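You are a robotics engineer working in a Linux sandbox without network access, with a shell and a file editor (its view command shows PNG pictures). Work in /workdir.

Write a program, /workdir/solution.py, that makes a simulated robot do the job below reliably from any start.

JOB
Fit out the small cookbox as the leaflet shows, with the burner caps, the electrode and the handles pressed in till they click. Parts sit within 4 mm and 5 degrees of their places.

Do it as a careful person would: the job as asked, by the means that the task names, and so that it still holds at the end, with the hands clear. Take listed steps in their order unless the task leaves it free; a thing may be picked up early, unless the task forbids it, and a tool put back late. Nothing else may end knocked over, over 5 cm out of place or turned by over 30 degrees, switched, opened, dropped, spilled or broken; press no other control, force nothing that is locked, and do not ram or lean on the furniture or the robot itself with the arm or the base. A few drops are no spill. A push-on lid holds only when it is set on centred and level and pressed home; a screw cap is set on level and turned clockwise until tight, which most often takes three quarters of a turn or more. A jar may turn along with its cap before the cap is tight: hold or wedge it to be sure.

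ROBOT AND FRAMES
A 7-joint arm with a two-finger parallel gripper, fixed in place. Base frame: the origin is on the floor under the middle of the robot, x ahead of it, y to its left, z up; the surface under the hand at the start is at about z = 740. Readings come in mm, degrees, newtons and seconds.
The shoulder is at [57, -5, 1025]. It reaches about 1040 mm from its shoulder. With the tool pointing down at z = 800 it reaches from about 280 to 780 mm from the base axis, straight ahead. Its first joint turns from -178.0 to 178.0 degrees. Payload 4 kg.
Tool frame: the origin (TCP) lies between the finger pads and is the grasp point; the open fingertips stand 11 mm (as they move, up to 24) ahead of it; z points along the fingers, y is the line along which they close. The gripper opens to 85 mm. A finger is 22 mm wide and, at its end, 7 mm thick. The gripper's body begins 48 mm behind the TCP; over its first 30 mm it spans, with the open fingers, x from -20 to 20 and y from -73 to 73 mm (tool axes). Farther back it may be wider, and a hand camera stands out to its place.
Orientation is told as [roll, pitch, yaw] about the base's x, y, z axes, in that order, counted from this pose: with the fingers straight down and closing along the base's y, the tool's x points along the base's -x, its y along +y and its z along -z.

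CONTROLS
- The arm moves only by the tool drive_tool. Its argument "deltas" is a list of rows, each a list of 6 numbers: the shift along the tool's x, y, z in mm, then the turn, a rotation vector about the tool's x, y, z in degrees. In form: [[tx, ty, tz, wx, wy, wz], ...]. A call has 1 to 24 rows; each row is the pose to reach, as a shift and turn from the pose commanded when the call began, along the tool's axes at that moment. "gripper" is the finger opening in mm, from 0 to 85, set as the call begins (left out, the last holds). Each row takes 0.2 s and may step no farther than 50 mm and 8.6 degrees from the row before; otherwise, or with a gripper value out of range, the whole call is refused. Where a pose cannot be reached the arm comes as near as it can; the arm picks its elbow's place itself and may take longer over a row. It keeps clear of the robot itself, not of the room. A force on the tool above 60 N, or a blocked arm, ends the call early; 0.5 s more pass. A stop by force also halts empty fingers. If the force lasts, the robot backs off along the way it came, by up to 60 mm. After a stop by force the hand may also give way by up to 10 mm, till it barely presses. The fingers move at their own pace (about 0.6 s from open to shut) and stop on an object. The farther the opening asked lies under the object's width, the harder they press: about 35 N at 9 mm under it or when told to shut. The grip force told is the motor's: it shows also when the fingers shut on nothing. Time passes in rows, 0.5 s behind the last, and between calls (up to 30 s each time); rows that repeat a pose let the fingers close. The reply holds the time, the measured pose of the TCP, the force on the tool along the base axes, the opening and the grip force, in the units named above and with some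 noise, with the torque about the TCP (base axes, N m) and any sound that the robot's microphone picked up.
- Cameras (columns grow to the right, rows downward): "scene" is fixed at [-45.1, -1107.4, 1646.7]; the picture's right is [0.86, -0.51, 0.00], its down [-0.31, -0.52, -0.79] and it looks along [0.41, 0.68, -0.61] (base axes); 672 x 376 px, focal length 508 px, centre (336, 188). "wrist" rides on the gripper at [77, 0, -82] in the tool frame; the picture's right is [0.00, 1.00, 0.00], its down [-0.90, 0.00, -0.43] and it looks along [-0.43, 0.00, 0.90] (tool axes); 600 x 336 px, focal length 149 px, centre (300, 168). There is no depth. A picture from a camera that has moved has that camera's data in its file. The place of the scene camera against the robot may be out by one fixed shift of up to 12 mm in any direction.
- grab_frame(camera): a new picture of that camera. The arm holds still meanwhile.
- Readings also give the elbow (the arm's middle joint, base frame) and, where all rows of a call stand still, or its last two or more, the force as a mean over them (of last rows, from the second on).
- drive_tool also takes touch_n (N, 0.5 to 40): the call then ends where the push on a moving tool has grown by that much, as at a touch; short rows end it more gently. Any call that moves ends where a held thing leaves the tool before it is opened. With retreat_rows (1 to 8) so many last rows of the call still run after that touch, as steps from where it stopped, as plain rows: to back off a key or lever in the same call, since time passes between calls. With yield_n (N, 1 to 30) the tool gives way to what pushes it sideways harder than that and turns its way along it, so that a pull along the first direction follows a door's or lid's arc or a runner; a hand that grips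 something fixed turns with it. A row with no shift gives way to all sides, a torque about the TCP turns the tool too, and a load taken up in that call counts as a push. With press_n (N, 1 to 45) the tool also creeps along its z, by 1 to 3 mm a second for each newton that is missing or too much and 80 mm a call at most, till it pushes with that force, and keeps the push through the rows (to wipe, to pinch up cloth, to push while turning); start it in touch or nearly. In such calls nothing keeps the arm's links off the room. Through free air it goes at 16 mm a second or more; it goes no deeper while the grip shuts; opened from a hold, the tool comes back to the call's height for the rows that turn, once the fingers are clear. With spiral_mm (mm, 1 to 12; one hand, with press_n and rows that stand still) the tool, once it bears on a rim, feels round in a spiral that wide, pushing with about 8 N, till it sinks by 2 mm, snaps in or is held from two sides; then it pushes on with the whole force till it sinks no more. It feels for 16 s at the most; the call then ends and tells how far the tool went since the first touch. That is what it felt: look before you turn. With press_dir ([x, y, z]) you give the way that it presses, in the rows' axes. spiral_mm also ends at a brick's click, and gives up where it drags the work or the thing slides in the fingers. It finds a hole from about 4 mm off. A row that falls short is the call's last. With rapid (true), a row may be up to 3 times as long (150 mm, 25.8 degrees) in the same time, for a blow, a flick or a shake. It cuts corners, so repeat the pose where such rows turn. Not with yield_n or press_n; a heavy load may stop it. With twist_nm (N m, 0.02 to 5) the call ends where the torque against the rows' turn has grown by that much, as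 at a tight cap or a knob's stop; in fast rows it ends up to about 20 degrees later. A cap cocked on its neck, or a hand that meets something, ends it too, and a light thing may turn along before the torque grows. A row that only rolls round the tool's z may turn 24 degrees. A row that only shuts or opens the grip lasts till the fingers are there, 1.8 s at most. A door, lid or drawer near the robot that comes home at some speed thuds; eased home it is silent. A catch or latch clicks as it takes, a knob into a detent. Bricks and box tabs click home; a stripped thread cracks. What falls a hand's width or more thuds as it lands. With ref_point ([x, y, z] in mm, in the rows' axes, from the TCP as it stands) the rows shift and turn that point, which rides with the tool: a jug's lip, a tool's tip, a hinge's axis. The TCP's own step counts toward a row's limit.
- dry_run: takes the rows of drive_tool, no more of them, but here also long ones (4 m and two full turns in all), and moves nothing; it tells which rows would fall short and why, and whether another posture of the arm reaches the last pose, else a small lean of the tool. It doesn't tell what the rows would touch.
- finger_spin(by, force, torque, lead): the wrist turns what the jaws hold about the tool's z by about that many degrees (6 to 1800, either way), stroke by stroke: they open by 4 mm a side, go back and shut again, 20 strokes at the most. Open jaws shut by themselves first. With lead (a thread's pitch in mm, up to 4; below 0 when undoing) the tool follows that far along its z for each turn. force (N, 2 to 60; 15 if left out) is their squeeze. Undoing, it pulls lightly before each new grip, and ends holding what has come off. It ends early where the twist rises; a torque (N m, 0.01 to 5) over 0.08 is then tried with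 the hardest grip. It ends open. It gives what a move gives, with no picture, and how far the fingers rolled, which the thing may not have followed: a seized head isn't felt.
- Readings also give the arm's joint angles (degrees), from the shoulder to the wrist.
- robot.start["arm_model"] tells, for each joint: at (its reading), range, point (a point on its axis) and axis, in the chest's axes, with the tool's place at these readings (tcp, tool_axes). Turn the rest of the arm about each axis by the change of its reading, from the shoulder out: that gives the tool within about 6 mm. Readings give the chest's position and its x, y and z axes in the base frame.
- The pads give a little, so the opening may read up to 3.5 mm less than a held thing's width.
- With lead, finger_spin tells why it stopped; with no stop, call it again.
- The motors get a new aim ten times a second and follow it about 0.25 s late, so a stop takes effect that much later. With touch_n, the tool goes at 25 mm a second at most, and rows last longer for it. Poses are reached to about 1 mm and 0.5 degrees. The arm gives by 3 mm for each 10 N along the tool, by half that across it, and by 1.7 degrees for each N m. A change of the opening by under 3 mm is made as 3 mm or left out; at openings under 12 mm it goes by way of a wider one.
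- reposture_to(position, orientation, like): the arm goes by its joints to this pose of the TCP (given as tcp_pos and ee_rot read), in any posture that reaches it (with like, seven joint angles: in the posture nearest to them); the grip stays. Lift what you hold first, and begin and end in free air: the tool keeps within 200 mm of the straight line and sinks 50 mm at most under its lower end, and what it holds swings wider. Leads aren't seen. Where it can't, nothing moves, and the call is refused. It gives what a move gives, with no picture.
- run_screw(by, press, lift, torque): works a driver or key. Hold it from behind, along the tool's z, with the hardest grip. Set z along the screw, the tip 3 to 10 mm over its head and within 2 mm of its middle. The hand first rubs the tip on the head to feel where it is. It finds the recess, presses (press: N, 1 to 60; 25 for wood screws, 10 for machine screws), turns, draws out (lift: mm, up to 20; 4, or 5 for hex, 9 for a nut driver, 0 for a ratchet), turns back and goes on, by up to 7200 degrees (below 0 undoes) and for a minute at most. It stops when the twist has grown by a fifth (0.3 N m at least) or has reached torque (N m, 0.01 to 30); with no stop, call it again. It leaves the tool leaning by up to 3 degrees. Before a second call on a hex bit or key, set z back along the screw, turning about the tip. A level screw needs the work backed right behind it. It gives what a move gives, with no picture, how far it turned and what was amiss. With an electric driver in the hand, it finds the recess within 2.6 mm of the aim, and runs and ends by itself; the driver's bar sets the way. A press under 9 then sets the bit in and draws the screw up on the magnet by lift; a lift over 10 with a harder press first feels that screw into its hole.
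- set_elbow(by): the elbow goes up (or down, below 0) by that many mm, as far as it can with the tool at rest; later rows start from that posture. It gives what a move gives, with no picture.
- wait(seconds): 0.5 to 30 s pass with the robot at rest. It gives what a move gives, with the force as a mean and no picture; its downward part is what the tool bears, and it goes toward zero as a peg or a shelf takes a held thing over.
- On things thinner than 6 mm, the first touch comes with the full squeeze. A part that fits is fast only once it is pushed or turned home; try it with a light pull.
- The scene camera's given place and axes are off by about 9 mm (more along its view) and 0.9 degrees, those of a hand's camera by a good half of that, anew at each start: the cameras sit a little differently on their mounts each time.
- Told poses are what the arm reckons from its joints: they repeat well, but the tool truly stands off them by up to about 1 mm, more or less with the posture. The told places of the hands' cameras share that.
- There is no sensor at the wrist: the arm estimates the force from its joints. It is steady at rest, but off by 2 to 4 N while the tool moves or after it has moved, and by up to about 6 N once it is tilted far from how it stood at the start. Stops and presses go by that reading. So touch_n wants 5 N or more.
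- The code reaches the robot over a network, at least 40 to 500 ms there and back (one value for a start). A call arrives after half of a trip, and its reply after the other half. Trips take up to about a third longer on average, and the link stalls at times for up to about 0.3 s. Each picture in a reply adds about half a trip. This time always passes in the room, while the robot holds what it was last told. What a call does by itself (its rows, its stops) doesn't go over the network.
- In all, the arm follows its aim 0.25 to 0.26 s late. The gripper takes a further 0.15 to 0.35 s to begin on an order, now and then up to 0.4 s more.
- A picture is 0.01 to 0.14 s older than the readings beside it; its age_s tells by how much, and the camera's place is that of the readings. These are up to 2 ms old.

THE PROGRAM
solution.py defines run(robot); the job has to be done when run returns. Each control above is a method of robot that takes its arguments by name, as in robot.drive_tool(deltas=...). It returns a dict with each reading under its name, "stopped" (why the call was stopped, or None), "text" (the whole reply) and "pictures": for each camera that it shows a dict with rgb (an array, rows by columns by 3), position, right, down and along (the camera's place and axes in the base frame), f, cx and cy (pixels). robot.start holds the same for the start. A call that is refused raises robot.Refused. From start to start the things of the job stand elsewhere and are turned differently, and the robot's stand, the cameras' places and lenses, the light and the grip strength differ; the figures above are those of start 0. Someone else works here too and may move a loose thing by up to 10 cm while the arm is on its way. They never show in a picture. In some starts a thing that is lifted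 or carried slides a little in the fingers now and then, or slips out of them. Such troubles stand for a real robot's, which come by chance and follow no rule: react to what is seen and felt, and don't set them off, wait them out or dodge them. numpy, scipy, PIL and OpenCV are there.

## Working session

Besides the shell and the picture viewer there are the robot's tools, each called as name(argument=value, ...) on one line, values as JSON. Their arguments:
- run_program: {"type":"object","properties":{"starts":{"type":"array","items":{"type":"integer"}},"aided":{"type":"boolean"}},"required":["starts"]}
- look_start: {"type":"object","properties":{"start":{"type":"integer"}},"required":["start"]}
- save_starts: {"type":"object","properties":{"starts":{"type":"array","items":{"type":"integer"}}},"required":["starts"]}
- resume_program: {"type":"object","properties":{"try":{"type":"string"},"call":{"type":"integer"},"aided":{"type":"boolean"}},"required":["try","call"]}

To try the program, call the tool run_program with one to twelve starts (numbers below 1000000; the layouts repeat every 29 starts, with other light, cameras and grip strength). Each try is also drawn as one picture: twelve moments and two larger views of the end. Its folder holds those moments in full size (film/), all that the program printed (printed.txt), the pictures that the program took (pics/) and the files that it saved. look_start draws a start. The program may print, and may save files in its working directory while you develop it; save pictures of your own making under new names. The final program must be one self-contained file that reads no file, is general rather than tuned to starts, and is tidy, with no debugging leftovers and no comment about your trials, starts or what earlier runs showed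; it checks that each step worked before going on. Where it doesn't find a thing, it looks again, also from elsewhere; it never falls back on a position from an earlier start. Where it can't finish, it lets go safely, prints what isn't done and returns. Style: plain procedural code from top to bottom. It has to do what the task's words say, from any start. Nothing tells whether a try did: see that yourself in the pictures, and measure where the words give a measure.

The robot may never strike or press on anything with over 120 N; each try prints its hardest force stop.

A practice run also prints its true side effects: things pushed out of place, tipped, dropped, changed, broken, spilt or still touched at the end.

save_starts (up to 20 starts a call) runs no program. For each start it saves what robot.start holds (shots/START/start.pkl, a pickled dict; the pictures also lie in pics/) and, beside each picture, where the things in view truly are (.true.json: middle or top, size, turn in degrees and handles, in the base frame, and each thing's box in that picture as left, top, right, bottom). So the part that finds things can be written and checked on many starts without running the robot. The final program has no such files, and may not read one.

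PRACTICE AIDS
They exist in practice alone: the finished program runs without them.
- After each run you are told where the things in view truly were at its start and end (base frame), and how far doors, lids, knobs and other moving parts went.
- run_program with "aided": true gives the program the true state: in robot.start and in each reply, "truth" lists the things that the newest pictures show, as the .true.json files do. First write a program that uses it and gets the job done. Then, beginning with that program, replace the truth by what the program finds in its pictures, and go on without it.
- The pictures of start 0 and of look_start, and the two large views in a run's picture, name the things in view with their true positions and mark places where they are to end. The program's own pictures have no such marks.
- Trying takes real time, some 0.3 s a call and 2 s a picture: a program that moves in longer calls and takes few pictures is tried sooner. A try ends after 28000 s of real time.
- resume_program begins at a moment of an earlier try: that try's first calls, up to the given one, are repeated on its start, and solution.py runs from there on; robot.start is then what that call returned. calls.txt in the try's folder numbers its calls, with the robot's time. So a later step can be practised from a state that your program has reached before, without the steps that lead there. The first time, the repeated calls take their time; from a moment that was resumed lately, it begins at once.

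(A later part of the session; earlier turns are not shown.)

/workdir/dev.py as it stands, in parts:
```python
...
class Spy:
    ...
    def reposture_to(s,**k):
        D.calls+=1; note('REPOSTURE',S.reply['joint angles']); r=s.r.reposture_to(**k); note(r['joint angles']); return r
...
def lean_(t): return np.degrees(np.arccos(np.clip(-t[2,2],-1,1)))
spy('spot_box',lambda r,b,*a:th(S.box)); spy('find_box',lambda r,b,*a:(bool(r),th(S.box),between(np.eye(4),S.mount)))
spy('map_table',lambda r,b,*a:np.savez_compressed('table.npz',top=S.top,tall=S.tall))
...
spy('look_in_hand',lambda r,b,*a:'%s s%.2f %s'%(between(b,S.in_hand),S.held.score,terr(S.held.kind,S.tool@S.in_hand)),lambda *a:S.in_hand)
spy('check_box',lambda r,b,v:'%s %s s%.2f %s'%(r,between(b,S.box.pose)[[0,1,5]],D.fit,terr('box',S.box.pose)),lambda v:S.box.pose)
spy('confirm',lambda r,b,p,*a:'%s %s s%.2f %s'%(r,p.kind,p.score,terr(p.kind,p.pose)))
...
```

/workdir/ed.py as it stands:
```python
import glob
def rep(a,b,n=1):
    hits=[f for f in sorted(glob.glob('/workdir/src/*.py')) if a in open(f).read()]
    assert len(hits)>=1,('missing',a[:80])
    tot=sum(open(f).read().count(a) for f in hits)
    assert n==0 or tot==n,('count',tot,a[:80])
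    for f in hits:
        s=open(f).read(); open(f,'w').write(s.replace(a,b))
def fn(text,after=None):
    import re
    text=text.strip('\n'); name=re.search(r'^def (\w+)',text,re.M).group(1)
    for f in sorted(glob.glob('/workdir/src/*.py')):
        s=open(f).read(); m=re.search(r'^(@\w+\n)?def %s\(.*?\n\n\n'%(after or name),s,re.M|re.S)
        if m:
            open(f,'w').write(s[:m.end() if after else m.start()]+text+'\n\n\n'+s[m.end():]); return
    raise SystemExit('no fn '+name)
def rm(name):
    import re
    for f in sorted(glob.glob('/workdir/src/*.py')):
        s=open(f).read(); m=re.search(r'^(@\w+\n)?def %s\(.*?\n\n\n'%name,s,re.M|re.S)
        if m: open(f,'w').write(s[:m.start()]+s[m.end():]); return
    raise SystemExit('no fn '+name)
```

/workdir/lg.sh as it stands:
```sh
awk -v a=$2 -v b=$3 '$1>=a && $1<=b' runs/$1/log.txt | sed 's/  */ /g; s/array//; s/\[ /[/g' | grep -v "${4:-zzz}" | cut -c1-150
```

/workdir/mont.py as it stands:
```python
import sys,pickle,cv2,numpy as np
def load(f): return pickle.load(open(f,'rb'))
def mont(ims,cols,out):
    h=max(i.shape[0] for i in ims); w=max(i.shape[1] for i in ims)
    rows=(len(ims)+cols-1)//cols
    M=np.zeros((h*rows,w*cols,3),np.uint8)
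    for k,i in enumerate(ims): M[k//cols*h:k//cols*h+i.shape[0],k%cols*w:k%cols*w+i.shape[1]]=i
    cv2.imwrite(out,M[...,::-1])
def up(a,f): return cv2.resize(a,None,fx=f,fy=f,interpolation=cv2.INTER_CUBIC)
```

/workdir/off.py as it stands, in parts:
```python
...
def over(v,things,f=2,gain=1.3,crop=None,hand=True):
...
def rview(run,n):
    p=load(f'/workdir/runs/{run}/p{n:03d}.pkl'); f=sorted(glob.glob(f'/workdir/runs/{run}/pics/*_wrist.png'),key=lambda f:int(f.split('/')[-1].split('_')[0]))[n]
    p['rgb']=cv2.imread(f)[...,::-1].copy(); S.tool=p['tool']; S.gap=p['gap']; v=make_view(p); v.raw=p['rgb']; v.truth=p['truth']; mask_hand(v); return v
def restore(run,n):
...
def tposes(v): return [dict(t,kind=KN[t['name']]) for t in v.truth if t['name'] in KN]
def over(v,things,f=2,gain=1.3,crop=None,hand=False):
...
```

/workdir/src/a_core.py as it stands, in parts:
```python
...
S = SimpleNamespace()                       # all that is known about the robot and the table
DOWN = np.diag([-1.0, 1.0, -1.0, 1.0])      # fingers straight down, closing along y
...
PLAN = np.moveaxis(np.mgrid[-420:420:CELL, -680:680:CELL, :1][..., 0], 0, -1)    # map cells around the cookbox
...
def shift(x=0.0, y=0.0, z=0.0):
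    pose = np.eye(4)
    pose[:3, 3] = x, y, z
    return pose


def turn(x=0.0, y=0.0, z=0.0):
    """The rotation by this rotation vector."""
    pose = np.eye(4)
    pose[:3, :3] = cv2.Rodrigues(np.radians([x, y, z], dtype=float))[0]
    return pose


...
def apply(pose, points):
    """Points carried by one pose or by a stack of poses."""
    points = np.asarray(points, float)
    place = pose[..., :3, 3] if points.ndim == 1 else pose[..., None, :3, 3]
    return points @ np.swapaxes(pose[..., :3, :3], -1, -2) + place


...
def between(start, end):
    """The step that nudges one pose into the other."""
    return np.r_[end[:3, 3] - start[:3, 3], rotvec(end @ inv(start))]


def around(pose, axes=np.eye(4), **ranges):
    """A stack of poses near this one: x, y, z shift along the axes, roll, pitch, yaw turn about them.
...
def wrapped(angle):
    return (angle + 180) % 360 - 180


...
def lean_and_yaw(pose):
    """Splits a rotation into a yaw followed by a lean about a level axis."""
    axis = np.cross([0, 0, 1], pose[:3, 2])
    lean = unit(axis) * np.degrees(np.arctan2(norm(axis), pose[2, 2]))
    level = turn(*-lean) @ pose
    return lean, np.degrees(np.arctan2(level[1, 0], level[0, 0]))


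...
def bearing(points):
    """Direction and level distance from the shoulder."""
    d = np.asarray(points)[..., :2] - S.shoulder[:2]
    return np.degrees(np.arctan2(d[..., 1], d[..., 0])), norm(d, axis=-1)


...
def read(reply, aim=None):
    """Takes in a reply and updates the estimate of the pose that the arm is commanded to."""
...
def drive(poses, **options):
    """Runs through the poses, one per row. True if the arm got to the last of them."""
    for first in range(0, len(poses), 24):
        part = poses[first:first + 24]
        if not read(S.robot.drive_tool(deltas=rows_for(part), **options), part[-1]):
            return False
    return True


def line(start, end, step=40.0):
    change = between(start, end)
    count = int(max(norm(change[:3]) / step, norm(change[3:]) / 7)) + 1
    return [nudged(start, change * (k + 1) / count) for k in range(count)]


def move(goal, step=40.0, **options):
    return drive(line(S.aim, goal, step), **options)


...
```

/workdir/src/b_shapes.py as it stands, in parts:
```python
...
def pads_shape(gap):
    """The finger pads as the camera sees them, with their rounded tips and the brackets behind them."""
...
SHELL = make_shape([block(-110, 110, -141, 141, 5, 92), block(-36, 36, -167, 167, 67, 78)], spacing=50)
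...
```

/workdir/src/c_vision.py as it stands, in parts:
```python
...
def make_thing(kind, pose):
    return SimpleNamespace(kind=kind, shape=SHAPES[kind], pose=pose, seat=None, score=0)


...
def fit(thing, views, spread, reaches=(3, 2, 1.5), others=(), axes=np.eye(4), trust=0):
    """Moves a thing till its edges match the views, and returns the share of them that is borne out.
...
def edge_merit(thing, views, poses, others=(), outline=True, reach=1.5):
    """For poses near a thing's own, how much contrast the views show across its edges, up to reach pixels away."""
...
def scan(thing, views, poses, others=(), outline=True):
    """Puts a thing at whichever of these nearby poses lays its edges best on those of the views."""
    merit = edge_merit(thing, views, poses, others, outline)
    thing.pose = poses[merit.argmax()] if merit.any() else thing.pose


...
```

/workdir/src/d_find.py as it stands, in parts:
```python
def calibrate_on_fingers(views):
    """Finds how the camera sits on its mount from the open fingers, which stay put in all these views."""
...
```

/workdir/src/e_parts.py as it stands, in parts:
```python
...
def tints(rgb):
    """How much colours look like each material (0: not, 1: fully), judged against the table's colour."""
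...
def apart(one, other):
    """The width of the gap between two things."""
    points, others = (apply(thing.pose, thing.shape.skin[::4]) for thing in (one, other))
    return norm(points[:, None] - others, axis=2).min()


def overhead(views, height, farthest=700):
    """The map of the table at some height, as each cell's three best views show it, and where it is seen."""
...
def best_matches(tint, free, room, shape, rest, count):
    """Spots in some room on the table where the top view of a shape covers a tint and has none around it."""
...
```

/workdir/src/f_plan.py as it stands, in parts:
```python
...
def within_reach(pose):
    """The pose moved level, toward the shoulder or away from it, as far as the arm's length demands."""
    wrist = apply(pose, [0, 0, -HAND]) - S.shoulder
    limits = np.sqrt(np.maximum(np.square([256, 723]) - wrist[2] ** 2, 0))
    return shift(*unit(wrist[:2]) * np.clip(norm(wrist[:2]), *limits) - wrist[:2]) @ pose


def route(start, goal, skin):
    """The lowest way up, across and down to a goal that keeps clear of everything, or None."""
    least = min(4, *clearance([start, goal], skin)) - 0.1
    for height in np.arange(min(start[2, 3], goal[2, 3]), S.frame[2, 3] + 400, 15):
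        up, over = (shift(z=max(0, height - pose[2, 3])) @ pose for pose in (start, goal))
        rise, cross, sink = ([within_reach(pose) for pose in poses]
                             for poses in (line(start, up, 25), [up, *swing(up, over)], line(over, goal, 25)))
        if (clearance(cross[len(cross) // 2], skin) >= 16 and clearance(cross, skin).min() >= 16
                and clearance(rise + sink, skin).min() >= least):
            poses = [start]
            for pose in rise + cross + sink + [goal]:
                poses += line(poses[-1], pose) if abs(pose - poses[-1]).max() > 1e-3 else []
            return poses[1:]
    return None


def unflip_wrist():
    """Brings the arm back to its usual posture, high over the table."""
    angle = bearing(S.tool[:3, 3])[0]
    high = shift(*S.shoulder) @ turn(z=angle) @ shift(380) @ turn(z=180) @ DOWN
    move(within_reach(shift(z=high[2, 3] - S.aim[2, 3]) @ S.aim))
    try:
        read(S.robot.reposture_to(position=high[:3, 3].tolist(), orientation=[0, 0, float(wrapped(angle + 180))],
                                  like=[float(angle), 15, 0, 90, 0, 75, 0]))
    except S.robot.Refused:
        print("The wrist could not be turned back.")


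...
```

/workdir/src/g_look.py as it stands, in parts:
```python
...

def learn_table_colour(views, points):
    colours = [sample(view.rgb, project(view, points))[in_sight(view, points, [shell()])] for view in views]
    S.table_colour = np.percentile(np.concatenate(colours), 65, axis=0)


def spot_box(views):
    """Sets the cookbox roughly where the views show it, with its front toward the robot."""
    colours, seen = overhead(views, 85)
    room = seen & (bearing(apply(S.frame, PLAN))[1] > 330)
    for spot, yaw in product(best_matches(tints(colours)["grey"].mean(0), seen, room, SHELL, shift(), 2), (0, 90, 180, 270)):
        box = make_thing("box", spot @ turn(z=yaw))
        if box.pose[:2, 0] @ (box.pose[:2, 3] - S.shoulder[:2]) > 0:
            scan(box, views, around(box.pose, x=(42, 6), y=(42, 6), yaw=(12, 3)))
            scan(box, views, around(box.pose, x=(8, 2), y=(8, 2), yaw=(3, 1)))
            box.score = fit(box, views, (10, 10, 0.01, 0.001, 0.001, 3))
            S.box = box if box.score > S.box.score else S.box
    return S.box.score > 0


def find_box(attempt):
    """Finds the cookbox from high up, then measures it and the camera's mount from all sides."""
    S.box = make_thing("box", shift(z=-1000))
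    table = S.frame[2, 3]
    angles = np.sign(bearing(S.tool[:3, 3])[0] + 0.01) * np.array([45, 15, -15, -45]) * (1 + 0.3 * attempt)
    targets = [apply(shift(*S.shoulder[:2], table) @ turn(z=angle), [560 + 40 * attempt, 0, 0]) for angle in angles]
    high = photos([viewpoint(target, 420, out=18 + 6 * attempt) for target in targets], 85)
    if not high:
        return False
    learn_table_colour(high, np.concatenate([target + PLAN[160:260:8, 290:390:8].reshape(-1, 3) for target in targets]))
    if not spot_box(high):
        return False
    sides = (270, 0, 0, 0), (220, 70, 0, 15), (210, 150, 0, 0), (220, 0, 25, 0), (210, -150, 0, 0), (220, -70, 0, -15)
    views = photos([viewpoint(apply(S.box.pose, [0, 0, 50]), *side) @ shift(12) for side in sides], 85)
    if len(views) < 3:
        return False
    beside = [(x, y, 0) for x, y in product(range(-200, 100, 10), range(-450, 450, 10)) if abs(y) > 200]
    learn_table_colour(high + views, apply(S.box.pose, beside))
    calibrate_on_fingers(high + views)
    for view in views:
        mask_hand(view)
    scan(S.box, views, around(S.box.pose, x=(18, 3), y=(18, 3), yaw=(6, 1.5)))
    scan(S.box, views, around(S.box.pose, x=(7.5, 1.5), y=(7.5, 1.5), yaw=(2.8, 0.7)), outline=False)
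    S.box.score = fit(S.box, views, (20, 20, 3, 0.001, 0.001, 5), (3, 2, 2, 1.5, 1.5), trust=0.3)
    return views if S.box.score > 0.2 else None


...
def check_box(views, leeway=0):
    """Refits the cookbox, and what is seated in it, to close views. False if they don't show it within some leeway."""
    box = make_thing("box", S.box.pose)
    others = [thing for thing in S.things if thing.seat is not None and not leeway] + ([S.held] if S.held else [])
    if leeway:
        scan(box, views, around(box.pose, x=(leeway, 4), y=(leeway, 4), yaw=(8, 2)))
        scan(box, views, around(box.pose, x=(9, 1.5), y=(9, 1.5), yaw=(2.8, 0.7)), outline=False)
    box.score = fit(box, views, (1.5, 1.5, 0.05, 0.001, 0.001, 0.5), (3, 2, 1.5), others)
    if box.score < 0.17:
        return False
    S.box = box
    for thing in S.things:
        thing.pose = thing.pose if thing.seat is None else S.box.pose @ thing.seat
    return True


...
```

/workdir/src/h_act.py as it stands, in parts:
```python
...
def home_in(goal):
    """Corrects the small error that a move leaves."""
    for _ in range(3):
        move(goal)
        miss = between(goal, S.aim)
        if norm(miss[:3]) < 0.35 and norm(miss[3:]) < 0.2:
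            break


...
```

View /workdir/v/a.png

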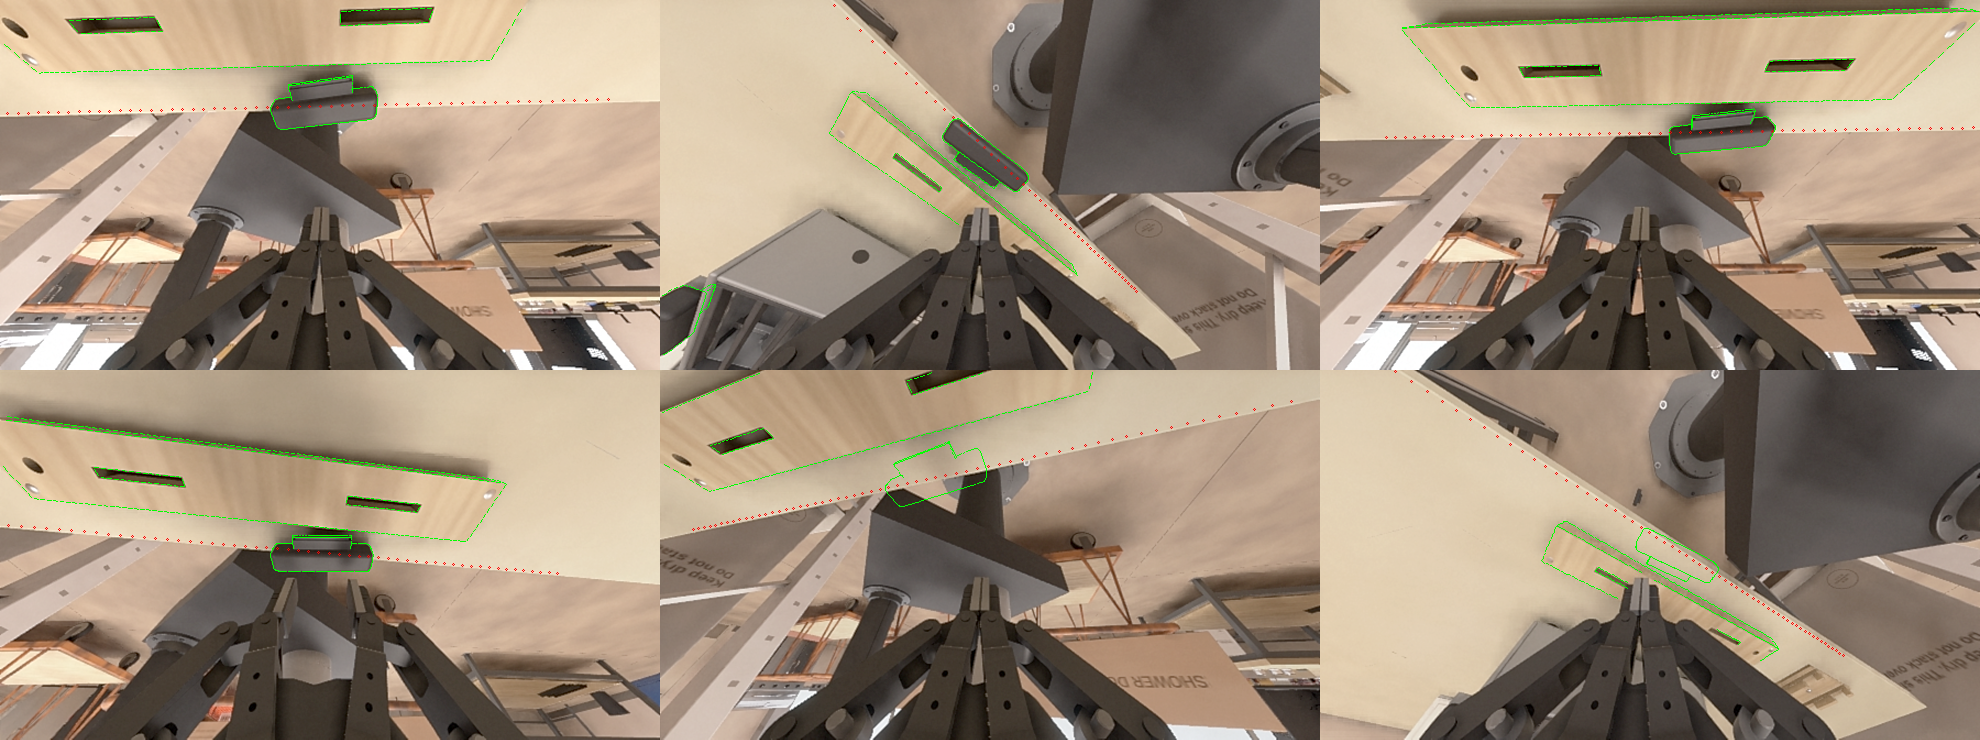

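```bash
cd /workdir && cat > t8.py <<'E'
from off import *
import os
runs=[r for r in sorted(os.listdir('runs')) if r[:3] in sys.argv[1].split(',')]
def prof(views,ax,outline):
    P=around(S.box.pose,S.box.pose,**{ax:(45,1)}); m=edge_merit(S.box,views,P,outline=outline)
    k=[i for i in range(1,90) if m[i]>m[i-1] and m[i]>=m[i+1]]; k=sorted(k,key=lambda i:-m[i])[:3]
    return ' '.join('%d:%.2f'%(i-45,m[i]/m.max()) for i in k)
for run in runs:
    n0=10 if run=='017_start46' else 0
    restore(run,n0+11); V=[rview(run,n) for n in range(n0+5,n0+11)]
    t=[t for v in V for t in tposes(v) if t['kind']=='box'][0]
    T=shift(*t['centre'][:2],740)@turn(z=t['yaw']+90)
    old=S.box.pose; S.box.pose=T
    print(run,(inv(T)@old)[:3,3],'| x',prof(V,'x',True),'|',prof(V,'x',False),'| y',prof(V,'y',True),'|',prof(V,'y',False),'| s %.2f'%fit(S.box,V,(5,5,3,.001,.001,2),(2,1.5,1.5)),(inv(T)@S.box.pose)[:3,3],flush=True)
E
python t8.py 015,016,017
```

```text
015_start0 [ 0.22 -0.49 -0.1 ] | x 0:1.00 3:0.91 -5:0.78 | 0:1.00 -11:0.72 12:0.72 | y 0:1.00 -6:0.79 11:0.75 | -1:1.00 5:0.78 -6:0.75 | s 0.49 [ 0.02 -0.54  0.12]
015_start1 [ 0.77 -0.4  -0.42] | x 1:1.00 -5:0.77 -12:0.58 | 0:1.00 12:0.71 14:0.71 | y 0:1.00 6:0.89 11:0.82 | -1:1.00 5:0.80 -6:0.77 | s 0.42 [ 0.36 -0.44 -0.27]
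015_start2 [ 0.87  0.83 -0.17] | x 1:1.00 4:0.88 -4:0.72 | 0:1.00 -8:0.74 13:0.72 | y 1:1.00 10:0.81 -5:0.78 | 1:1.00 7:0.78 -5:0.77 | s 0.47 [ 0.71  0.77 -0.01]
015_start3 [-0.13 -0.36 -0.03] | x 0:1.00 -5:0.73 9:0.53 | 0:1.00 12:0.75 -10:0.69 | y 0:1.00 11:0.86 8:0.85 | 0:1.00 5:0.80 -6:0.76 | s 0.53 [-0.23 -0.41  0.16]
015_start4 [0.03 0.24 0.01] | x 0:1.00 -5:0.72 15:0.56 | 0:1.00 12:0.71 -27:0.58 | y 0:1.00 5:0.87 -4:0.87 | 0:1.00 6:0.79 -5:0.77 | s 0.33 [-0.24  0.05 -0.08]
015_start5 [ 3.61  0.21 -0.81] | x 0:1.00 4:0.82 -5:0.82 | 0:1.00 -12:0.69 12:0.69 | y 0:1.00 4:0.91 9:0.83 | 0:1.00 6:0.78 -5:0.76 | s 0.42 [ 0.06  0.19 -0.53]
015_start6 [ 0.88 -0.24  0.13] | x 1:1.00 -4:0.75 11:0.60 | 0:1.00 13:0.72 -11:0.71 | y 0:1.00 -6:0.89 -8:0.85 | 0:1.00 -6:0.78 6:0.78 | s 0.50 [ 0.73 -0.25  0.36]
015_start7 [-0.28 -1.23 -0.25] | x 0:1.00 -6:0.83 -12:0.66 | -1:1.00 12:0.73 -13:0.72 | y -1:1.00 -6:0.89 -11:0.82 | -1:1.00 -7:0.78 5:0.78 | s 0.45 [-0.53 -1.26 -0.14]
015_start8 [0.17 0.19 0.01] | x 0:1.00 -5:0.80 -15:0.63 | 0:1.00 -11:0.71 -13:0.71 | y 0:1.00 -5:0.77 9:0.74 | 0:1.00 6:0.76 -5:0.74 | s 0.51 [0.03 0.17 0.23]
015_start9 [ 0.26  0.2  -0.38] | x 0:1.00 -5:0.85 -13:0.68 | 0:1.00 12:0.73 -24:0.60 | y 0:1.00 -5:0.82 6:0.81 | 0:1.00 6:0.80 -5:0.78 | s 0.52 [ 0.11  0.17 -0.16]
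016_start10 [0.23 0.21 0.08] | x 0:1.00 3:0.91 -5:0.75 | 0:1.00 12:0.71 18:0.67 | y 0:1.00 -5:0.83 6:0.82 | 0:1.00 6:0.79 -6:0.75 | s 0.53 [0.23 0.21 0.08]
016_start11 [ 2.71  0.69 -0.04] | x 0:1.00 -5:0.81 -11:0.63 | 0:1.00 -5:0.77 12:0.71 | y 1:1.00 5:0.85 9:0.79 | 1:1.00 6:0.78 -5:0.77 | s 0.49 [-0.1   0.68  0.04]
016_start13 [0.51 0.01 0.33] | x 0:1.00 -4:0.82 -12:0.64 | 0:1.00 -12:0.70 13:0.70 | y 0:1.00 8:0.80 -19:0.78 | 0:1.00 6:0.75 -6:0.74 | s 0.46 [0.51 0.01 0.32]
016_start14 [-0.24  0.26 -0.22] | x 0:1.00 3:0.88 -5:0.71 | 0:1.00 12:0.72 -11:0.68 | y 0:1.00 -4:0.92 6:0.81 | 0:1.00 6:0.77 -5:0.77 | s 0.42 [-0.24  0.26 -0.22]
017_start44 [1.05 0.56 0.1 ] | x 1:1.00 4:0.87 -4:0.73 | 1:1.00 13:0.71 -22:0.58 | y 1:1.00 13:0.72 20:0.69 | 1:1.00 6:0.76 -5:0.75 | s 0.45 [1.05 0.56 0.1 ]
017_start45 [23.09  0.21  0.14] | x 0:1.00 -5:0.86 -12:0.64 | -1:1.00 13:0.69 -12:0.68 | y 1:1.00 6:0.81 -5:0.81 | 0:1.00 6:0.78 -5:0.75 | s 0.54 [-0.16  0.17  0.26]
017_start46 [ 0.5  -0.38 -0.16] | x 1:1.00 4:0.96 -4:0.77 | 0:1.00 13:0.74 -11:0.73 | y 0:1.00 8:0.82 18:0.76 | 0:1.00 6:0.81 -6:0.76 | s 0.38 [ 0.5  -0.38 -0.16]
017_start47 [ 1.   -0.41  0.45] | x 1:1.00 3:0.99 -4:0.74 | 1:1.00 14:0.70 -9:0.69 | y 0:1.00 -5:0.85 -12:0.82 | 0:1.00 5:0.78 -6:0.77 | s 0.50 [ 0.99 -0.41  0.45]
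017_start48 [-0.03  0.    0.1 ] | x 0:1.00 -5:0.74 11:0.60 | 0:1.00 12:0.72 -13:0.67 | y 0:1.00 12:0.80 9:0.80 | 0:1.00 6:0.77 -5:0.75 | s 0.49 [-0.03  0.    0.1 ]
017_start49 [-0.29 -0.17 -0.4 ] | x 0:1.00 4:0.92 -5:0.79 | 0:1.00 -5:0.80 -12:0.73 | y 0:1.00 -5:0.84 5:0.82 | 0:1.00 6:0.76 -6:0.76 | s 0.49 [-0.29 -0.17 -0.4 ]
017_start50 [-0.75  1.26 -0.89] | x -1:1.00 3:0.97 -6:0.86 | -1:1.00 13:0.76 11:0.76 | y 1:1.00 22:0.92 8:0.91 | 1:1.00 7:0.78 -4:0.77 | s 0.41 [-0.74  1.26 -0.9 ]
017_start51 [-0.37  1.84 -0.51] | x 0:1.00 4:0.91 -5:0.77 | 0:1.00 12:0.76 -41:0.65 | y 2:1.00 -5:0.89 -16:0.81 | 2:1.00 8:0.81 -4:0.80 | s 0.27 [-0.37  1.84 -0.5 ]
017_start52 [0.32 0.21 1.14] | x 0:1.00 -4:0.80 -12:0.56 | 0:1.00 -10:0.68 13:0.66 | y 0:1.00 11:0.75 8:0.74 | 0:1.00 6:0.77 -6:0.75 | s 0.51 [0.31 0.21 1.14]
017_start53 [-0.39 -0.46 -0.47] | x 0:1.00 3:0.88 -6:0.81 | -1:1.00 11:0.70 -20:0.62 | y 0:1.00 9:0.86 14:0.81 | 0:1.00 5:0.79 -6:0.77 | s 0.46 [-0.39 -0.46 -0.47]
017_start54 [ 0.1  -0.24 -0.16] | x 0:1.00 4:0.89 -5:0.81 | 0:1.00 -9:0.74 13:0.73 | y 0:1.00 -6:0.89 6:0.86 | 0:1.00 6:0.77 -6:0.76 | s 0.37 [ 0.1  -0.24 -0.15]
017_start55 [-0.46  0.3  -0.26] | x 0:1.00 -6:0.85 -13:0.63 | -1:1.00 -14:0.69 11:0.69 | y 1:1.00 6:0.87 9:0.82 | 0:1.00 6:0.76 -5:0.74 | s 0.53 [-0.45  0.29 -0.26]
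```

```bash
cd /workdir && python - <<'E'
from ed import *
fn('''
def line_up(box, views, leeway):
    """Puts the cookbox where the views show it: by its outline within some leeway, then by all of its edges."""
    scan(box, views, around(box.pose, x=(leeway, 4), y=(leeway, 4), yaw=(8, 2)))
    for ranges in dict(x=(60, 1), yaw=(2.8, 0.7)), dict(y=(60, 1), yaw=(2.8, 0.7)), dict(x=(7, 1), y=(7, 1), yaw=(0.6, 0.3)):
        scan(box, views, around(box.pose, box.pose, **ranges), outline=False)
''',after='spot_box')
rep('''    scan(S.box, views, around(S.box.pose, x=(18, 3), y=(18, 3), yaw=(6, 1.5)))
    scan(S.box, views, around(S.box.pose, x=(7.5, 1.5), y=(7.5, 1.5), yaw=(2.8, 0.7)), outline=False)
''','''    line_up(S.box, views, 24)
''')
rep('''        scan(box, views, around(box.pose, x=(leeway, 4), y=(leeway, 4), yaw=(8, 2)))
        scan(box, views, around(box.pose, x=(9, 1.5), y=(9, 1.5), yaw=(2.8, 0.7)), outline=False)
''','''        line_up(box, views, leeway)
''')
E
cat > t8.py <<'E'
from off import *
import os,off
runs=[r for r in sorted(os.listdir('runs')) if r[:3] in sys.argv[1].split(',') or r in sys.argv[1:]]
for run in runs:
    restore(run,1); S.mount=np.eye(4); Q=[[1,2,3,4],[5,6,7,8,9,10]]
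    off.photos=lambda p,g:[rview(run,n) for n in Q.pop(0)]
    V=find_box(0)
    t=[t for n in range(5,11) for t in tposes(rview(run,n)) if t['kind']=='box'][0]
    T=shift(*t['centre'][:2],740)@turn(z=t['yaw']+90)
    o=[]
    for v in V or []:
        b=make_thing('box',S.box.pose); fit(b,[v],(1.5,1.5,.05,.001,.001,.5)); o.append('%.1f'%norm(b.pose[:3,3]-S.box.pose[:3,3]))
    print(run,'%.2f'%S.box.score,(inv(T)@S.box.pose)[:3,3],between(np.eye(4),S.mount),*o,flush=True)
E
(python t8.py 015,016 > v/o1.txt &  python t8.py 017 > v/o2.txt; wait); cat v/o1.txt v/o2.txt
```

```text
015_start0 0.49 [ 0.01 -0.53  0.08] [-2.28 -0.5  -4.26  0.1  -0.06  0.25] 0.3 0.1 0.2 0.3 0.3 0.2
015_start1 0.43 [ 0.34 -0.44 -0.35] [ 1.93 -1.3  -7.67 -0.55 -0.16  0.01] 0.3 0.1 0.1 0.2 0.5 0.3
015_start2 0.47 [ 0.7   0.76 -0.07] [-1.26 -2.9  -6.46 -0.57  0.34 -0.24] 0.2 0.4 0.2 0.2 0.2 0.3
015_start3 0.53 [-0.24 -0.39  0.16] [ 0.65 -0.83  5.8   0.46 -0.11 -0.19] 0.3 0.2 0.2 0.3 0.1 0.2
015_start4 0.33 [-0.26  0.03 -0.22] [ 1.45  0.51 -2.05  0.03  0.37  0.19] 0.2 0.2 0.3 0.1 0.2 0.2
015_start5 0.43 [ 0.1   0.17 -0.45] [ 4.98 -0.14 11.93  0.07  0.16 -0.44] 0.3 0.1 0.1 0.2 0.3 0.2
015_start6 0.50 [ 0.73 -0.23  0.32] [ 0.13 -6.75  2.08  0.62 -0.36  0.71] 0.5 0.1 0.4 0.6 0.1 0.5
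015_start7 0.45 [-0.54 -1.24 -0.15] [-0.08  3.21 -8.15 -0.09 -0.08  0.02] 0.2 0.2 0.1 0.2 0.2 0.2
015_start8 0.51 [0.02 0.16 0.23] [ 3.33 -1.1  14.73 -0.01 -0.23  0.3 ] 0.1 0.1 0.1 0.1 0.2 0.2
015_start9 0.52 [ 0.11  0.17 -0.17] [ 0.97  1.42 -2.43 -0.29  0.11 -0.08] 0.1 0.1 0.1 0.2 0.1 0.2
016_start10 0.53 [0.23 0.21 0.08] [ 0.48  2.82 -3.75  0.37 -0.06  0.01] 0.1 0.2 0.2 0.1 0.1 0.2
016_start11 0.49 [-0.07  0.69  0.1 ] [ 1.4   5.8   8.33 -0.3   0.4   0.2 ] 0.2 0.3 0.2 0.1 0.2 0.2
016_start13 0.46 [0.51 0.01 0.33] [ 5.14  4.92  4.93  0.01  0.32 -0.17] 0.3 0.3 0.1 0.5 0.2 0.4
016_start14 0.42 [-0.24  0.26 -0.22] [ 2.82  1.38 -4.23 -0.22  0.21 -0.38] 0.2 0.1 0.1 0.1 0.1 0.2
017_start44 0.45 [1.05 0.56 0.1 ] [-2.42 -0.88 -0.69 -0.14  0.31  0.89] 0.3 0.0 0.1 0.2 0.1 0.5
017_start45 0.55 [-0.16  0.15  0.2 ] [ 0.41  3.71  5.75 -0.36  0.15  0.09] 0.0 0.1 0.1 0.1 0.1 0.3
017_start46 0.13 [ 31.29 -30.54   1.  ] [ 0.72 -1.36 -0.36  0.36  0.44  0.42]
017_start47 0.50 [ 1.   -0.41  0.45] [-5.58 -4.19 -3.1   0.27  0.09 -0.12] 0.4 0.2 0.1 0.3 0.6 0.4
017_start48 0.49 [-0.03  0.    0.1 ] [ 5.09 -1.87 -4.74 -0.06  0.44 -0.43] 0.1 0.1 0.2 0.3 0.1 0.1
017_start49 0.49 [-0.29 -0.17 -0.4 ] [-2.39 -7.02  3.85  0.26  0.07 -0.34] 0.2 0.1 0.1 0.2 0.2 0.2
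017_start50 0.41 [-0.75  1.26 -0.89] [ 4.21 -2.2   2.51  0.01  0.25  0.34] 0.1 0.2 0.3 0.1 0.2 0.2
017_start51 0.27 [-0.37  1.84 -0.5 ] [-3.1  -3.61  1.77 -0.03 -0.3  -0.54] 0.4 0.3 0.6 0.2 0.5 0.3
017_start52 0.51 [0.32 0.21 1.14] [-1.12  2.44 11.06  0.39  0.23  0.1 ] 0.1 0.2 0.5 0.3 0.5 0.2
017_start53 0.46 [-0.39 -0.45 -0.47] [-0.04  4.83 -0.52 -0.44 -0.15 -0.29] 0.4 0.1 0.3 0.5 0.3 0.3
017_start54 0.37 [ 0.1  -0.24 -0.15] [ 0.93 -3.75 11.09 -0.39 -0.31  0.27] 0.0 0.1 0.2 0.0 0.3 0.1
017_start55 0.53 [-0.45  0.3  -0.26] [ 3.89 -1.02  6.01 -0.04  0.02 -0.18] 0.3 0.2 0.1 0.2 0.1 0.0
```

```bash
cd /workdir && cat > t.py <<'E'
from off import *
run='017_start46'; restore(run,5); B=S.box; print(B.pose[:3,3],lean_and_yaw(B.pose))
V=[rview(run,n) for n in range(1,5)]
I=[over(v,[B],1,1.4) for v in V]
S.box=make_thing('box',shift(z=-1000))
c,seen=overhead(V,85); t=tints(c)['grey'].mean(0)
I.append(cv2.resize(np.uint8(c[0])[::-1,::-1],(600,336))); I.append(cv2.resize(np.uint8(np.clip(t,0,1)*255)[::-1,::-1,None].repeat(3,2),(600,336)))
room = seen & (bearing(apply(S.frame, PLAN))[1] > 330)
print([(s[:3,3],lean_and_yaw(s)[1]) for s in best_matches(t, seen, room, SHELL, shift(), 4)])
mont(I,3,'v/a.png')
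E
python t.py
```

```text
[ 411.22 -510.97  740.  ] (array([ 0., -0.,  0.]), np.float64(-134.5245868580086))
[(array([ 400., -474.,  740.]), np.float64(133.63636363636363)), (array([ 440., -598.,  740.]), np.float64(40.9090909090909)), (array([ 278., -600.,  740.]), np.float64(139.0909090909091)), (array([390.,   8., 740.]), np.float64(174.54545454545453))]
```

View /workdir/v/a.png

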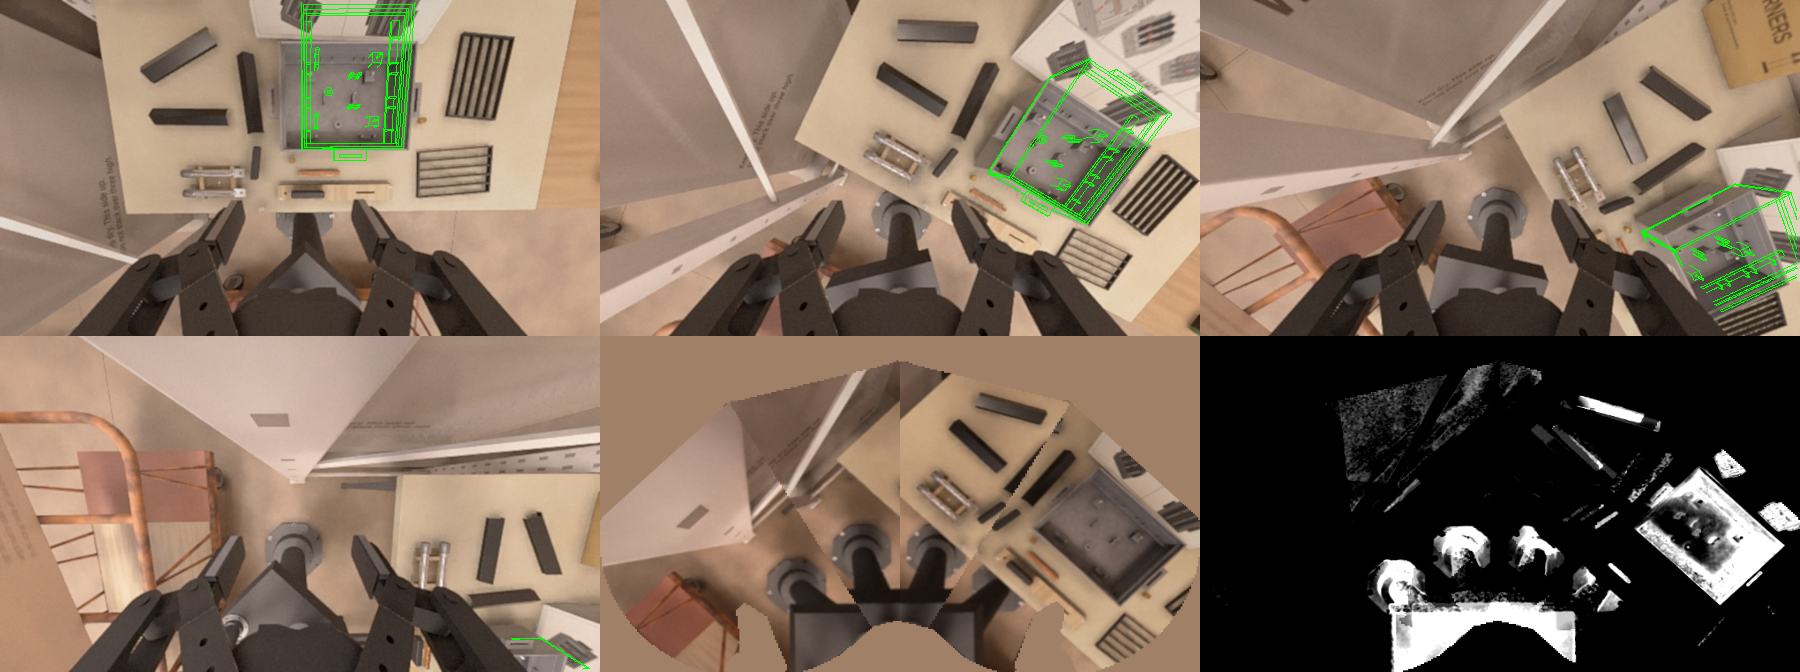

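```bash
cd /workdir && python - <<'E'
from ed import *
rm('line_up')
fn('''
def line_up(box, views, leeway):
    """Puts the cookbox where the views show it: by its outline within some leeway, then by all of its edges."""
    scan(box, views, around(box.pose, x=(leeway, 4), y=(leeway, 4), yaw=(10, 2)))
    for ranges in dict(x=(60, 1), yaw=(2.8, 0.7)), dict(y=(60, 1), yaw=(2.8, 0.7)), dict(x=(7, 1), y=(7, 1), yaw=(0.6, 0.3)):
        scan(box, views, around(box.pose, box.pose, **ranges), outline=False)
''',after='learn_table_colour')
rep('''            scan(box, views, around(box.pose, x=(42, 6), y=(42, 6), yaw=(12, 3)))
            scan(box, views, around(box.pose, x=(8, 2), y=(8, 2), yaw=(3, 1)))
''','''            line_up(box, views, 32)
''')
rep('''    if not spot_box(high):
''','''    calibrate_on_fingers(high)
    if not spot_box(high):
''')
rep('[560 + 40 * attempt, 0, 0]','[600 + 50 * attempt, 0, 0]')
rep('out=18 + 6 * attempt','out=16 + 6 * attempt')
# rows that are too long get split
rep('''    """Runs through the poses, one per row. True if the arm got to the last of them."""
    for first in range(0, len(poses), 24):
''','''    """Runs through the poses, one per row unless they lie too far apart. True if the arm got to the last of them."""
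    poses = [pose for start, end in zip([S.aim, *poses], poses) for pose in line(start, end)]
    for first in range(0, len(poses), 24):
''')
rep('''            poses = [start]
            for pose in rise + cross + sink + [goal]:
                poses += line(poses[-1], pose) if abs(pose - poses[-1]).max() > 1e-3 else []
            return poses[1:]
''','''            poses = [start, *rise, *cross, *sink, goal]
            return [pose for last, pose in zip(poses, poses[1:]) if abs(pose - last).max() > 1e-3]
''')
rm('unflip_wrist')
fn('''
def untangle():
    """Brings the arm back to its usual posture, high over the table."""
    angle = bearing(S.tool[:3, 3])[0]
    high = shift(*S.shoulder) @ turn(z=angle) @ shift(440) @ turn(z=180) @ DOWN
    move(within_reach(shift(z=high[2, 3] - S.aim[2, 3]) @ S.aim))
    try:
        read(S.robot.reposture_to(position=high[:3, 3].tolist(), orientation=[0, 0, float(wrapped(angle + 180))],
                                  like=[float(angle), 20, 0, 88, 0, 72, 0]))
    except S.robot.Refused:
        print("The arm could not go back to its usual posture.")
''',after='route')
rep('''    for _ in range(3):
        if S.reply["joint angles"][5] < -20:
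            unflip_wrist()
''','''    for attempt in range(3):
        joints = np.array(S.reply["joint angles"])
        if joints[[1, 5]].min() < -10 or (attempt == 2 and abs(joints).max() > 172):
            untangle()
''')
E
sed -i "s/lambda r,b,v:'%s %s s%.2f %s'%(r,between/lambda r,b,*v:'%s %s s%.2f %s'%(r,between/; s/terr('box',S.box.pose)),lambda v:S.box.pose)/terr('box',S.box.pose)),lambda *v:S.box.pose)/" dev.py
sed -i 's/    V=find_box(0)/    sb=off.spot_box; off.spot_box=lambda v:(sb(v),setattr(S,"rough",(S.box.pose,S.box.score)))[0]; V=find_box(0); off.spot_box=sb/; s/between(np.eye(4),S.mount),\*o/(inv(T)@S.rough[0])[:2,3],"%.2f"%S.rough[1]/' t8.py
(python t8.py 015,016 > v/o1.txt &  python t8.py 017 > v/o2.txt; wait); cat v/o1.txt v/o2.txt; bash lg.sh 017_start53 335 425 "check_box\|note_if"
```

```text
015_start0 0.49 [ 0.01 -0.53  0.08] [-0.81 -0.53] 0.43
015_start1 0.43 [ 0.34 -0.44 -0.35] [ 1.27 -0.79] 0.36
015_start2 0.47 [ 0.7   0.76 -0.07] [0.76 0.77] 0.42
015_start3 0.53 [-0.24 -0.38  0.16] [-0.47  0.65] 0.47
015_start4 0.33 [-0.26  0.03 -0.21] [-1.41  0.48] 0.27
015_start5 0.43 [ 0.1   0.17 -0.45] [-1.91  0.09] 0.35
015_start6 0.50 [ 0.72 -0.23  0.32] [-0.15 -0.35] 0.53
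015_start7 0.45 [-0.54 -1.24 -0.15] [-0.86 -1.32] 0.43
015_start8 0.51 [0.03 0.16 0.22] [-0.56  0.04] 0.54
015_start9 0.52 [ 0.11  0.17 -0.17] [-0.26  0.2 ] 0.50
016_start10 0.53 [0.23 0.21 0.08] [ 0.16 -0.49] 0.51
016_start11 0.49 [-0.07  0.69  0.1 ] [-0.2   0.91] 0.48
016_start13 0.46 [0.51 0.01 0.33] [ 0.06 -0.24] 0.48
016_start14 0.42 [-0.24  0.26 -0.22] [-0.4   0.33] 0.36
017_start44 0.45 [1.05 0.56 0.1 ] [0.35 0.78] 0.45
017_start45 0.55 [-0.16  0.15  0.2 ] [0.13 0.93] 0.46
017_start46 0.41 [ 0.26 -0.39 -0.24] [-1.45 -0.21] 0.36
017_start47 0.50 [ 1.   -0.41  0.45] [ 0.7  -0.75] 0.47
017_start48 0.49 [-0.03  0.    0.1 ] [0.09 0.72] 0.43
017_start49 0.49 [-0.29 -0.17 -0.4 ] [-1.69 -0.4 ] 0.47
017_start50 0.41 [-0.75  1.26 -0.89] [-1.8   1.07] 0.36
017_start51 0.27 [-0.37  1.84 -0.5 ] [-1.5   2.01] 0.23
017_start52 0.51 [0.31 0.21 1.14] [-0.25  1.03] 0.47
017_start53 0.46 [-0.39 -0.46 -0.47] [-0.78 -0.08] 0.46
017_start54 0.38 [ 0.1  -0.24 -0.15] [-1.2 -0.9] 0.32
017_start55 0.53 [-0.46  0.3  -0.26] [-0.71  1.17] 0.52
 339 c174 p67 update_things +electrode [-181.1 204.4 19.6] yaw18 tilt0 s0.55 TRUE[0.6 1.3 0.8] t0; -electrode 
 339 c174 p67 study tube [-154.2 117.5 7. ] yaw92 tilt0 s1.49 TRUE[0.5 0.5 0.5] y-0.5 t0 ripple 1 0.158 views 3 
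 339 c174 p67 >> seat tube cost 4.8 lean 10,10 grip [35.5 -0. 21. ] to [20. -0.1 37.8] yaw-90 tilt0
 347 c177 p68 reach_for (([0.5, 0.3, 0. ]), 's0.82', 'TRUE[0.5 0.5 0.5] y-0.5 t0') 
 352 c180 p69 look_in_hand [0.1 -0. 0. -0. 0.2 -0. ] s0.85 TRUE[-0.2 0.5 0.5] y-0.5 t0 
 354 c181 p69 pick (True, 12.0) 
 365 c185 p70 look_in_hand [0. 0. 0. 0. 0.1 0. ] s0.89 TRUE[0.2 -0.3 1.3] y0.1 t0 
 372 c189 p70 feel (True, 'left 5.5', ([19.9, 0.1, 43.2])) 
 375 c193 p71 look_in_hand [0.1 0. 0.3 0. -0.1 -0. ] s0.87 TRUE[0.3 0.1 0.9] y-0.3 t1 
 382 c197 p71 feel (True, 'left 7.3', ([18.1, -0.5, 45.2])) 
 386 c201 p72 look_in_hand [0. -0. 0. 0. -0.6 -0. ] s0.77 TRUE[0.3 0.2 1.9] y0.3 t0 
 393 c205 p72 feel (True, 'left 4.7', ([20.5, -0.5, 42.6])) 
 398 c209 p73 look_in_hand [0.1 0. 0.3 0. -0.1 0. ] s0.78 TRUE[0.1 -0.2 2. ] y-0.0 t0 
 405 c213 p73 feel (True, 'left 4.5', ([20. , 1.4, 42.3])) 
 408 c217 p74 look_in_hand [-0. -0. -0.1 0. -0. 0. ] s0.78 TRUE[0.4 -0.2 1.4] y-0.0 t0 
 415 c221 p74 feel (True, 'left 4.2', ([19.5, -0.9, 42.1])) 
```

```bash
cd /workdir; bash lg.sh 017_start50 305 364 "note_if"; echo; bash lg.sh 017_start52 320 400 "note_if"; echo; bash lg.sh 017_start51 310 408 "note_if"
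```

```text
 316 c176 p67 update_things -electrode 
 316 c176 p67 study tube [-153.4 -104.8 7. ] yaw91 tilt0 s1.58 TRUE[0.8 -0.9 0.9] y-0.4 t0 ripple 1 0.108 views 3 
 316 c176 p67 >> seat tube cost 6.6 lean 22,10 grip [-3.5 0. 21. ] to [19.8 0.2 37.7] yaw90 tilt0
 322 c179 p68 reach_for (([0.3, 0.3, -0. ]), 's0.69', 'TRUE[0.8 -0.9 0.9] y-0.4 t0') 
 326 c182 p69 look_in_hand [1.2 -0.2 -0.4 -0. 0.6 -0.3] s0.50 TRUE[0.3 -0.4 -1. ] y0.8 t10 
 327 c183 p69 pick (True, 12.4) 
 331 c186 p70 look_in_hand [0.1 0.1 0.7 0. -0.3 0. ] s0.66 TRUE[-0.3 -0.7 -0.4] y-0.0 t7 
 331 c186 p70 check_box True [0.2 0.1 0. ] s0.27 TRUE[0.6 -1.5] y-0.2 t0 
 337 c190 p70 feel (True, 'left 7.5', ([20.1, 0.5, 45.3])) 
 340 c194 p71 look_in_hand [-0. 0.1 0.4 0. -1.4 0.1] s0.55 TRUE[0.1 -0.4 0.3] y0.7 t5 
 340 c194 p71 check_box True [-0.1 0.2 -0. ] s0.27 TRUE[0.7 -1.7] y-0.2 t0 
 345 c198 p71 feel (True, 'left 8.4', ([18.6, 0. , 46.1])) 
 348 c202 p72 look_in_hand [-0.2 0. -0.4 0. -0.1 0. ] s0.80 TRUE[0.2 -0.3 0.5] y-0.0 t4 
 348 c202 p72 check_box True [0. -0.2 -0. ] s0.26 TRUE[0.7 -1.5] y-0.2 t0 
 353 c205 p72 feel (True, 'left 1.5', ([20.7, 0.2, 39.3])) 
 364 c215 p76 check_box True [0.3 -0. 0.1] s0.42 TRUE[0.4 -1.5] y-0.2 t0 
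 364 c215 p76 confirm True tube s1.78 TRUE[1.5 -0.6 1.1] y-0.2 t0 
 364 c215 p76 seat True 
 364 c215 p76 next_move NONE electrode 

 331 c181 p70 update_things +electrode [-262.5 249. 19. ] yaw18 tilt0 s0.92 TRUE[-0.6 -0. -0.2] t0; -electrode 
 331 c181 p70 study tube [-150.6 53.9 7. ] yaw88 tilt0 s2.21 TRUE[-0.6 -0. -1.2] y0.3 t0 ripple 1 0.202 views 3 
 331 c181 p70 >> seat tube cost 6.5 lean 28,20 grip [6.8 -0. 21.8] to [20.3 -0. 37.9] yaw90 tilt0
 337 c184 p71 reach_for (([-0.3, 0.3, -0. ]), 's0.78', 'TRUE[-0.6 -0. -1.2] y0.3 t0') 
 341 c187 p72 look_in_hand [0.4 0.1 -0.3 0. 0.3 0.1] s0.37 TRUE[-1.2 -1.1 -3.1] y-1.8 t6 
 342 c188 p72 pick (True, 12.7) 
 346 c191 p73 look_in_hand [0.5 0. 0.5 0. 0.5 -0. ] s0.46 TRUE[-1.8 -1.8 -2.4] y-2.0 t11 
 346 c191 p73 check_box True [-0.2 0.3 -0.1] s0.39 TRUE[-0.5 -0.5] y0.1 t0 
 352 c195 p73 feel (True, 'left 8.5', ([20. , -0. , 46.3])) 
 355 c199 p74 look_in_hand [1.5 0. -0.9 0. 1.1 0. ] s0.49 TRUE[-2.1 -3.4 -2.7] y-1.9 t10 
 355 c199 p74 check_box True [0.2 -0. -0. ] s0.41 TRUE[-0.6 -0.5] y0.1 t0 
 360 c203 p74 feel (True, 'left 9.4', ([18.4, 0. , 47.2])) 
 364 c207 p75 look_in_hand [-0.1 0. -0.5 0. 0.8 0. ] s0.55 TRUE[-1.3 -3.4 -3.1] y-1.9 t9 
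 364 c207 p75 check_box True [-0.1 -0.3 0. ] s0.41 TRUE[-0.6 -0.2] y0.0 t0 
 370 c211 p75 feel (True, 'left 6.6', ([20.8, -0.3, 44.4])) 
 373 c215 p76 look_in_hand [0.6 -0.1 1.6 -0. -0.3 -0. ] s0.61 TRUE[-0.7 -3.6 -1.3] y-1.2 t8 
 373 c215 p76 check_box True [-0.2 0.3 -0. ] s0.41 TRUE[-0.4 -0.5] y0.0 t0 
 379 c219 p76 feel (True, 'left 4.6', ([20.2, 2. , 42.4])) 
 382 c223 p77 look_in_hand [0.3 -0. 0.6 -0. -0.5 -0. ] s0.77 TRUE[-0.7 -4.3 -0.6] y-0.4 t7 
 382 c223 p77 check_box True [0.3 -0.2 0. ] s0.41 TRUE[-0.7 -0.3] y0.0 t0 
 388 c227 p77 feel (True, 'left 4.2', ([19.8, -1.3, 42. ])) 
 400 c237 p81 check_box True [-0.3 -0.1 0. ] s0.57 TRUE[-0.4 -0.2] y-0.0 t0 
 400 c237 p81 confirm False tube s2.05 TRUE[0. -0.1 -0.9] y0.0 t0 
 400 c237 p81 seat False 

 321 c144 p57 update_things +handle [-222.8 77.1 23.1] yaw90 tilt0 s1.45 TRUE[0.4 -0.3 0.4] y-0.4 t0; +handle [-223.2 -81.2 22.5] yaw90 tilt0 s1.17 TR
 321 c144 p57 study cap [-166.9 -10.8 8.9] yaw-54 tilt0 s1.92 TRUE[0.2 -1.6 0.6] t0 views 3 
 321 c144 p57 >> seat cap cost 0.5 lean 0,0 grip [0. 0. 19.] to [68.6 72. 48.1] yaw-60 tilt0
 331 c147 p58 reach_for (([0.4, -0. , -0. ]), 's0.68', 'TRUE[0.2 -1.6 0.6] t0') 
 335 c150 p59 look_in_hand [-0. 0. 0. 0. -0. -0.] s0.00 TRUE[-0.5 -0.9 -0.3] t0 
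 338 c151 p59 pick (True, 15.6) 
 342 c154 p60 look_in_hand [0. -0. 0.7 -0. -0.1 -0. ] s0.51 TRUE[-0.2 -1.4 -0.2] t0 
 342 c154 p60 check_box True [0. 1.6 -0. ] s0.45 TRUE[0.3 -3.5] y-0.1 t0 
 350 c158 p60 feel (True, 'left 7.8', ([68.5, 71.8, 58.8])) 
 354 c162 p61 look_in_hand [-0.1 -0. -0.3 -0. -0. -0. ] s0.53 TRUE[-0.5 -0.9 0.3] t1 
 354 c162 p61 check_box True [-0.1 -0. -0. ] s0.43 TRUE[0.4 -3.5] y-0.1 t0 
 361 c166 p61 feel (True, 'left 8.1', ([67. , 72.1, 59.1])) 
 361 c167 p61 ! the tool went since the first touch: [-4.7, 6.9, -3.9] F [-5.4, 1.6, 15.1] gap 15.6 
 371 c168 p61 press (False, ([62.6, 79. , 55.2]), [-2.6, 2.7, 8.9]) 
 375 c170 p61 press (False, ([62.7, 79. , 55.1]), [-5.8, 2.2, 16.8]) 
 379 c174 p62 look_in_hand [-0. -0. -1.8 -0. -7.8 -0. ] s0.50 TRUE[-0.2 -1.7 -0.1] t9 
 379 c174 p62 check_box True [0. 0. -0.] s0.44 TRUE[0.4 -3.5] y-0.1 t0 
 386 c178 p62 feel (True, 'left 9.3', ([70. , 72.5, 60.3])) 
 386 c179 p62 ! the tool went since the first touch: [0.0, -2.4, -12.8] / heard: snap / stopped in row 10: it sank and bears again, or is held from tw
 395 c180 p62 press (True, ([69.9, 69.9, 47.4]), [1.4, 2.5, 1.5]) 
 408 c190 p66 check_box True [0. -1.6 0. ] s0.32 TRUE[0.4 -1.9] y-0.1 t0 
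 408 c190 p66 confirm True cap s1.00 TRUE[1. -2. 0.3] t0 
 408 c190 p66 seat True 
```

```bash
cd /workdir && cat > t.py <<'E'
from off import *
run='017_start51'; restore(run,61); v=rview(run,60); S.held.pose=v.tool@S.in_hand
I=[over(v,[S.box,S.held],3,1.5)[:800,450:1350]]
v=rview(run,8); pads=SimpleNamespace(shape=pads_shape(v.gap),pose=v.tool); v.clear[:]=1
I.append(over(v,[pads,S.box],3,1.5)[100:900,450:1350])
mont(I,2,'v/a.png')
E
python t.py
```

```text
(no output)
```

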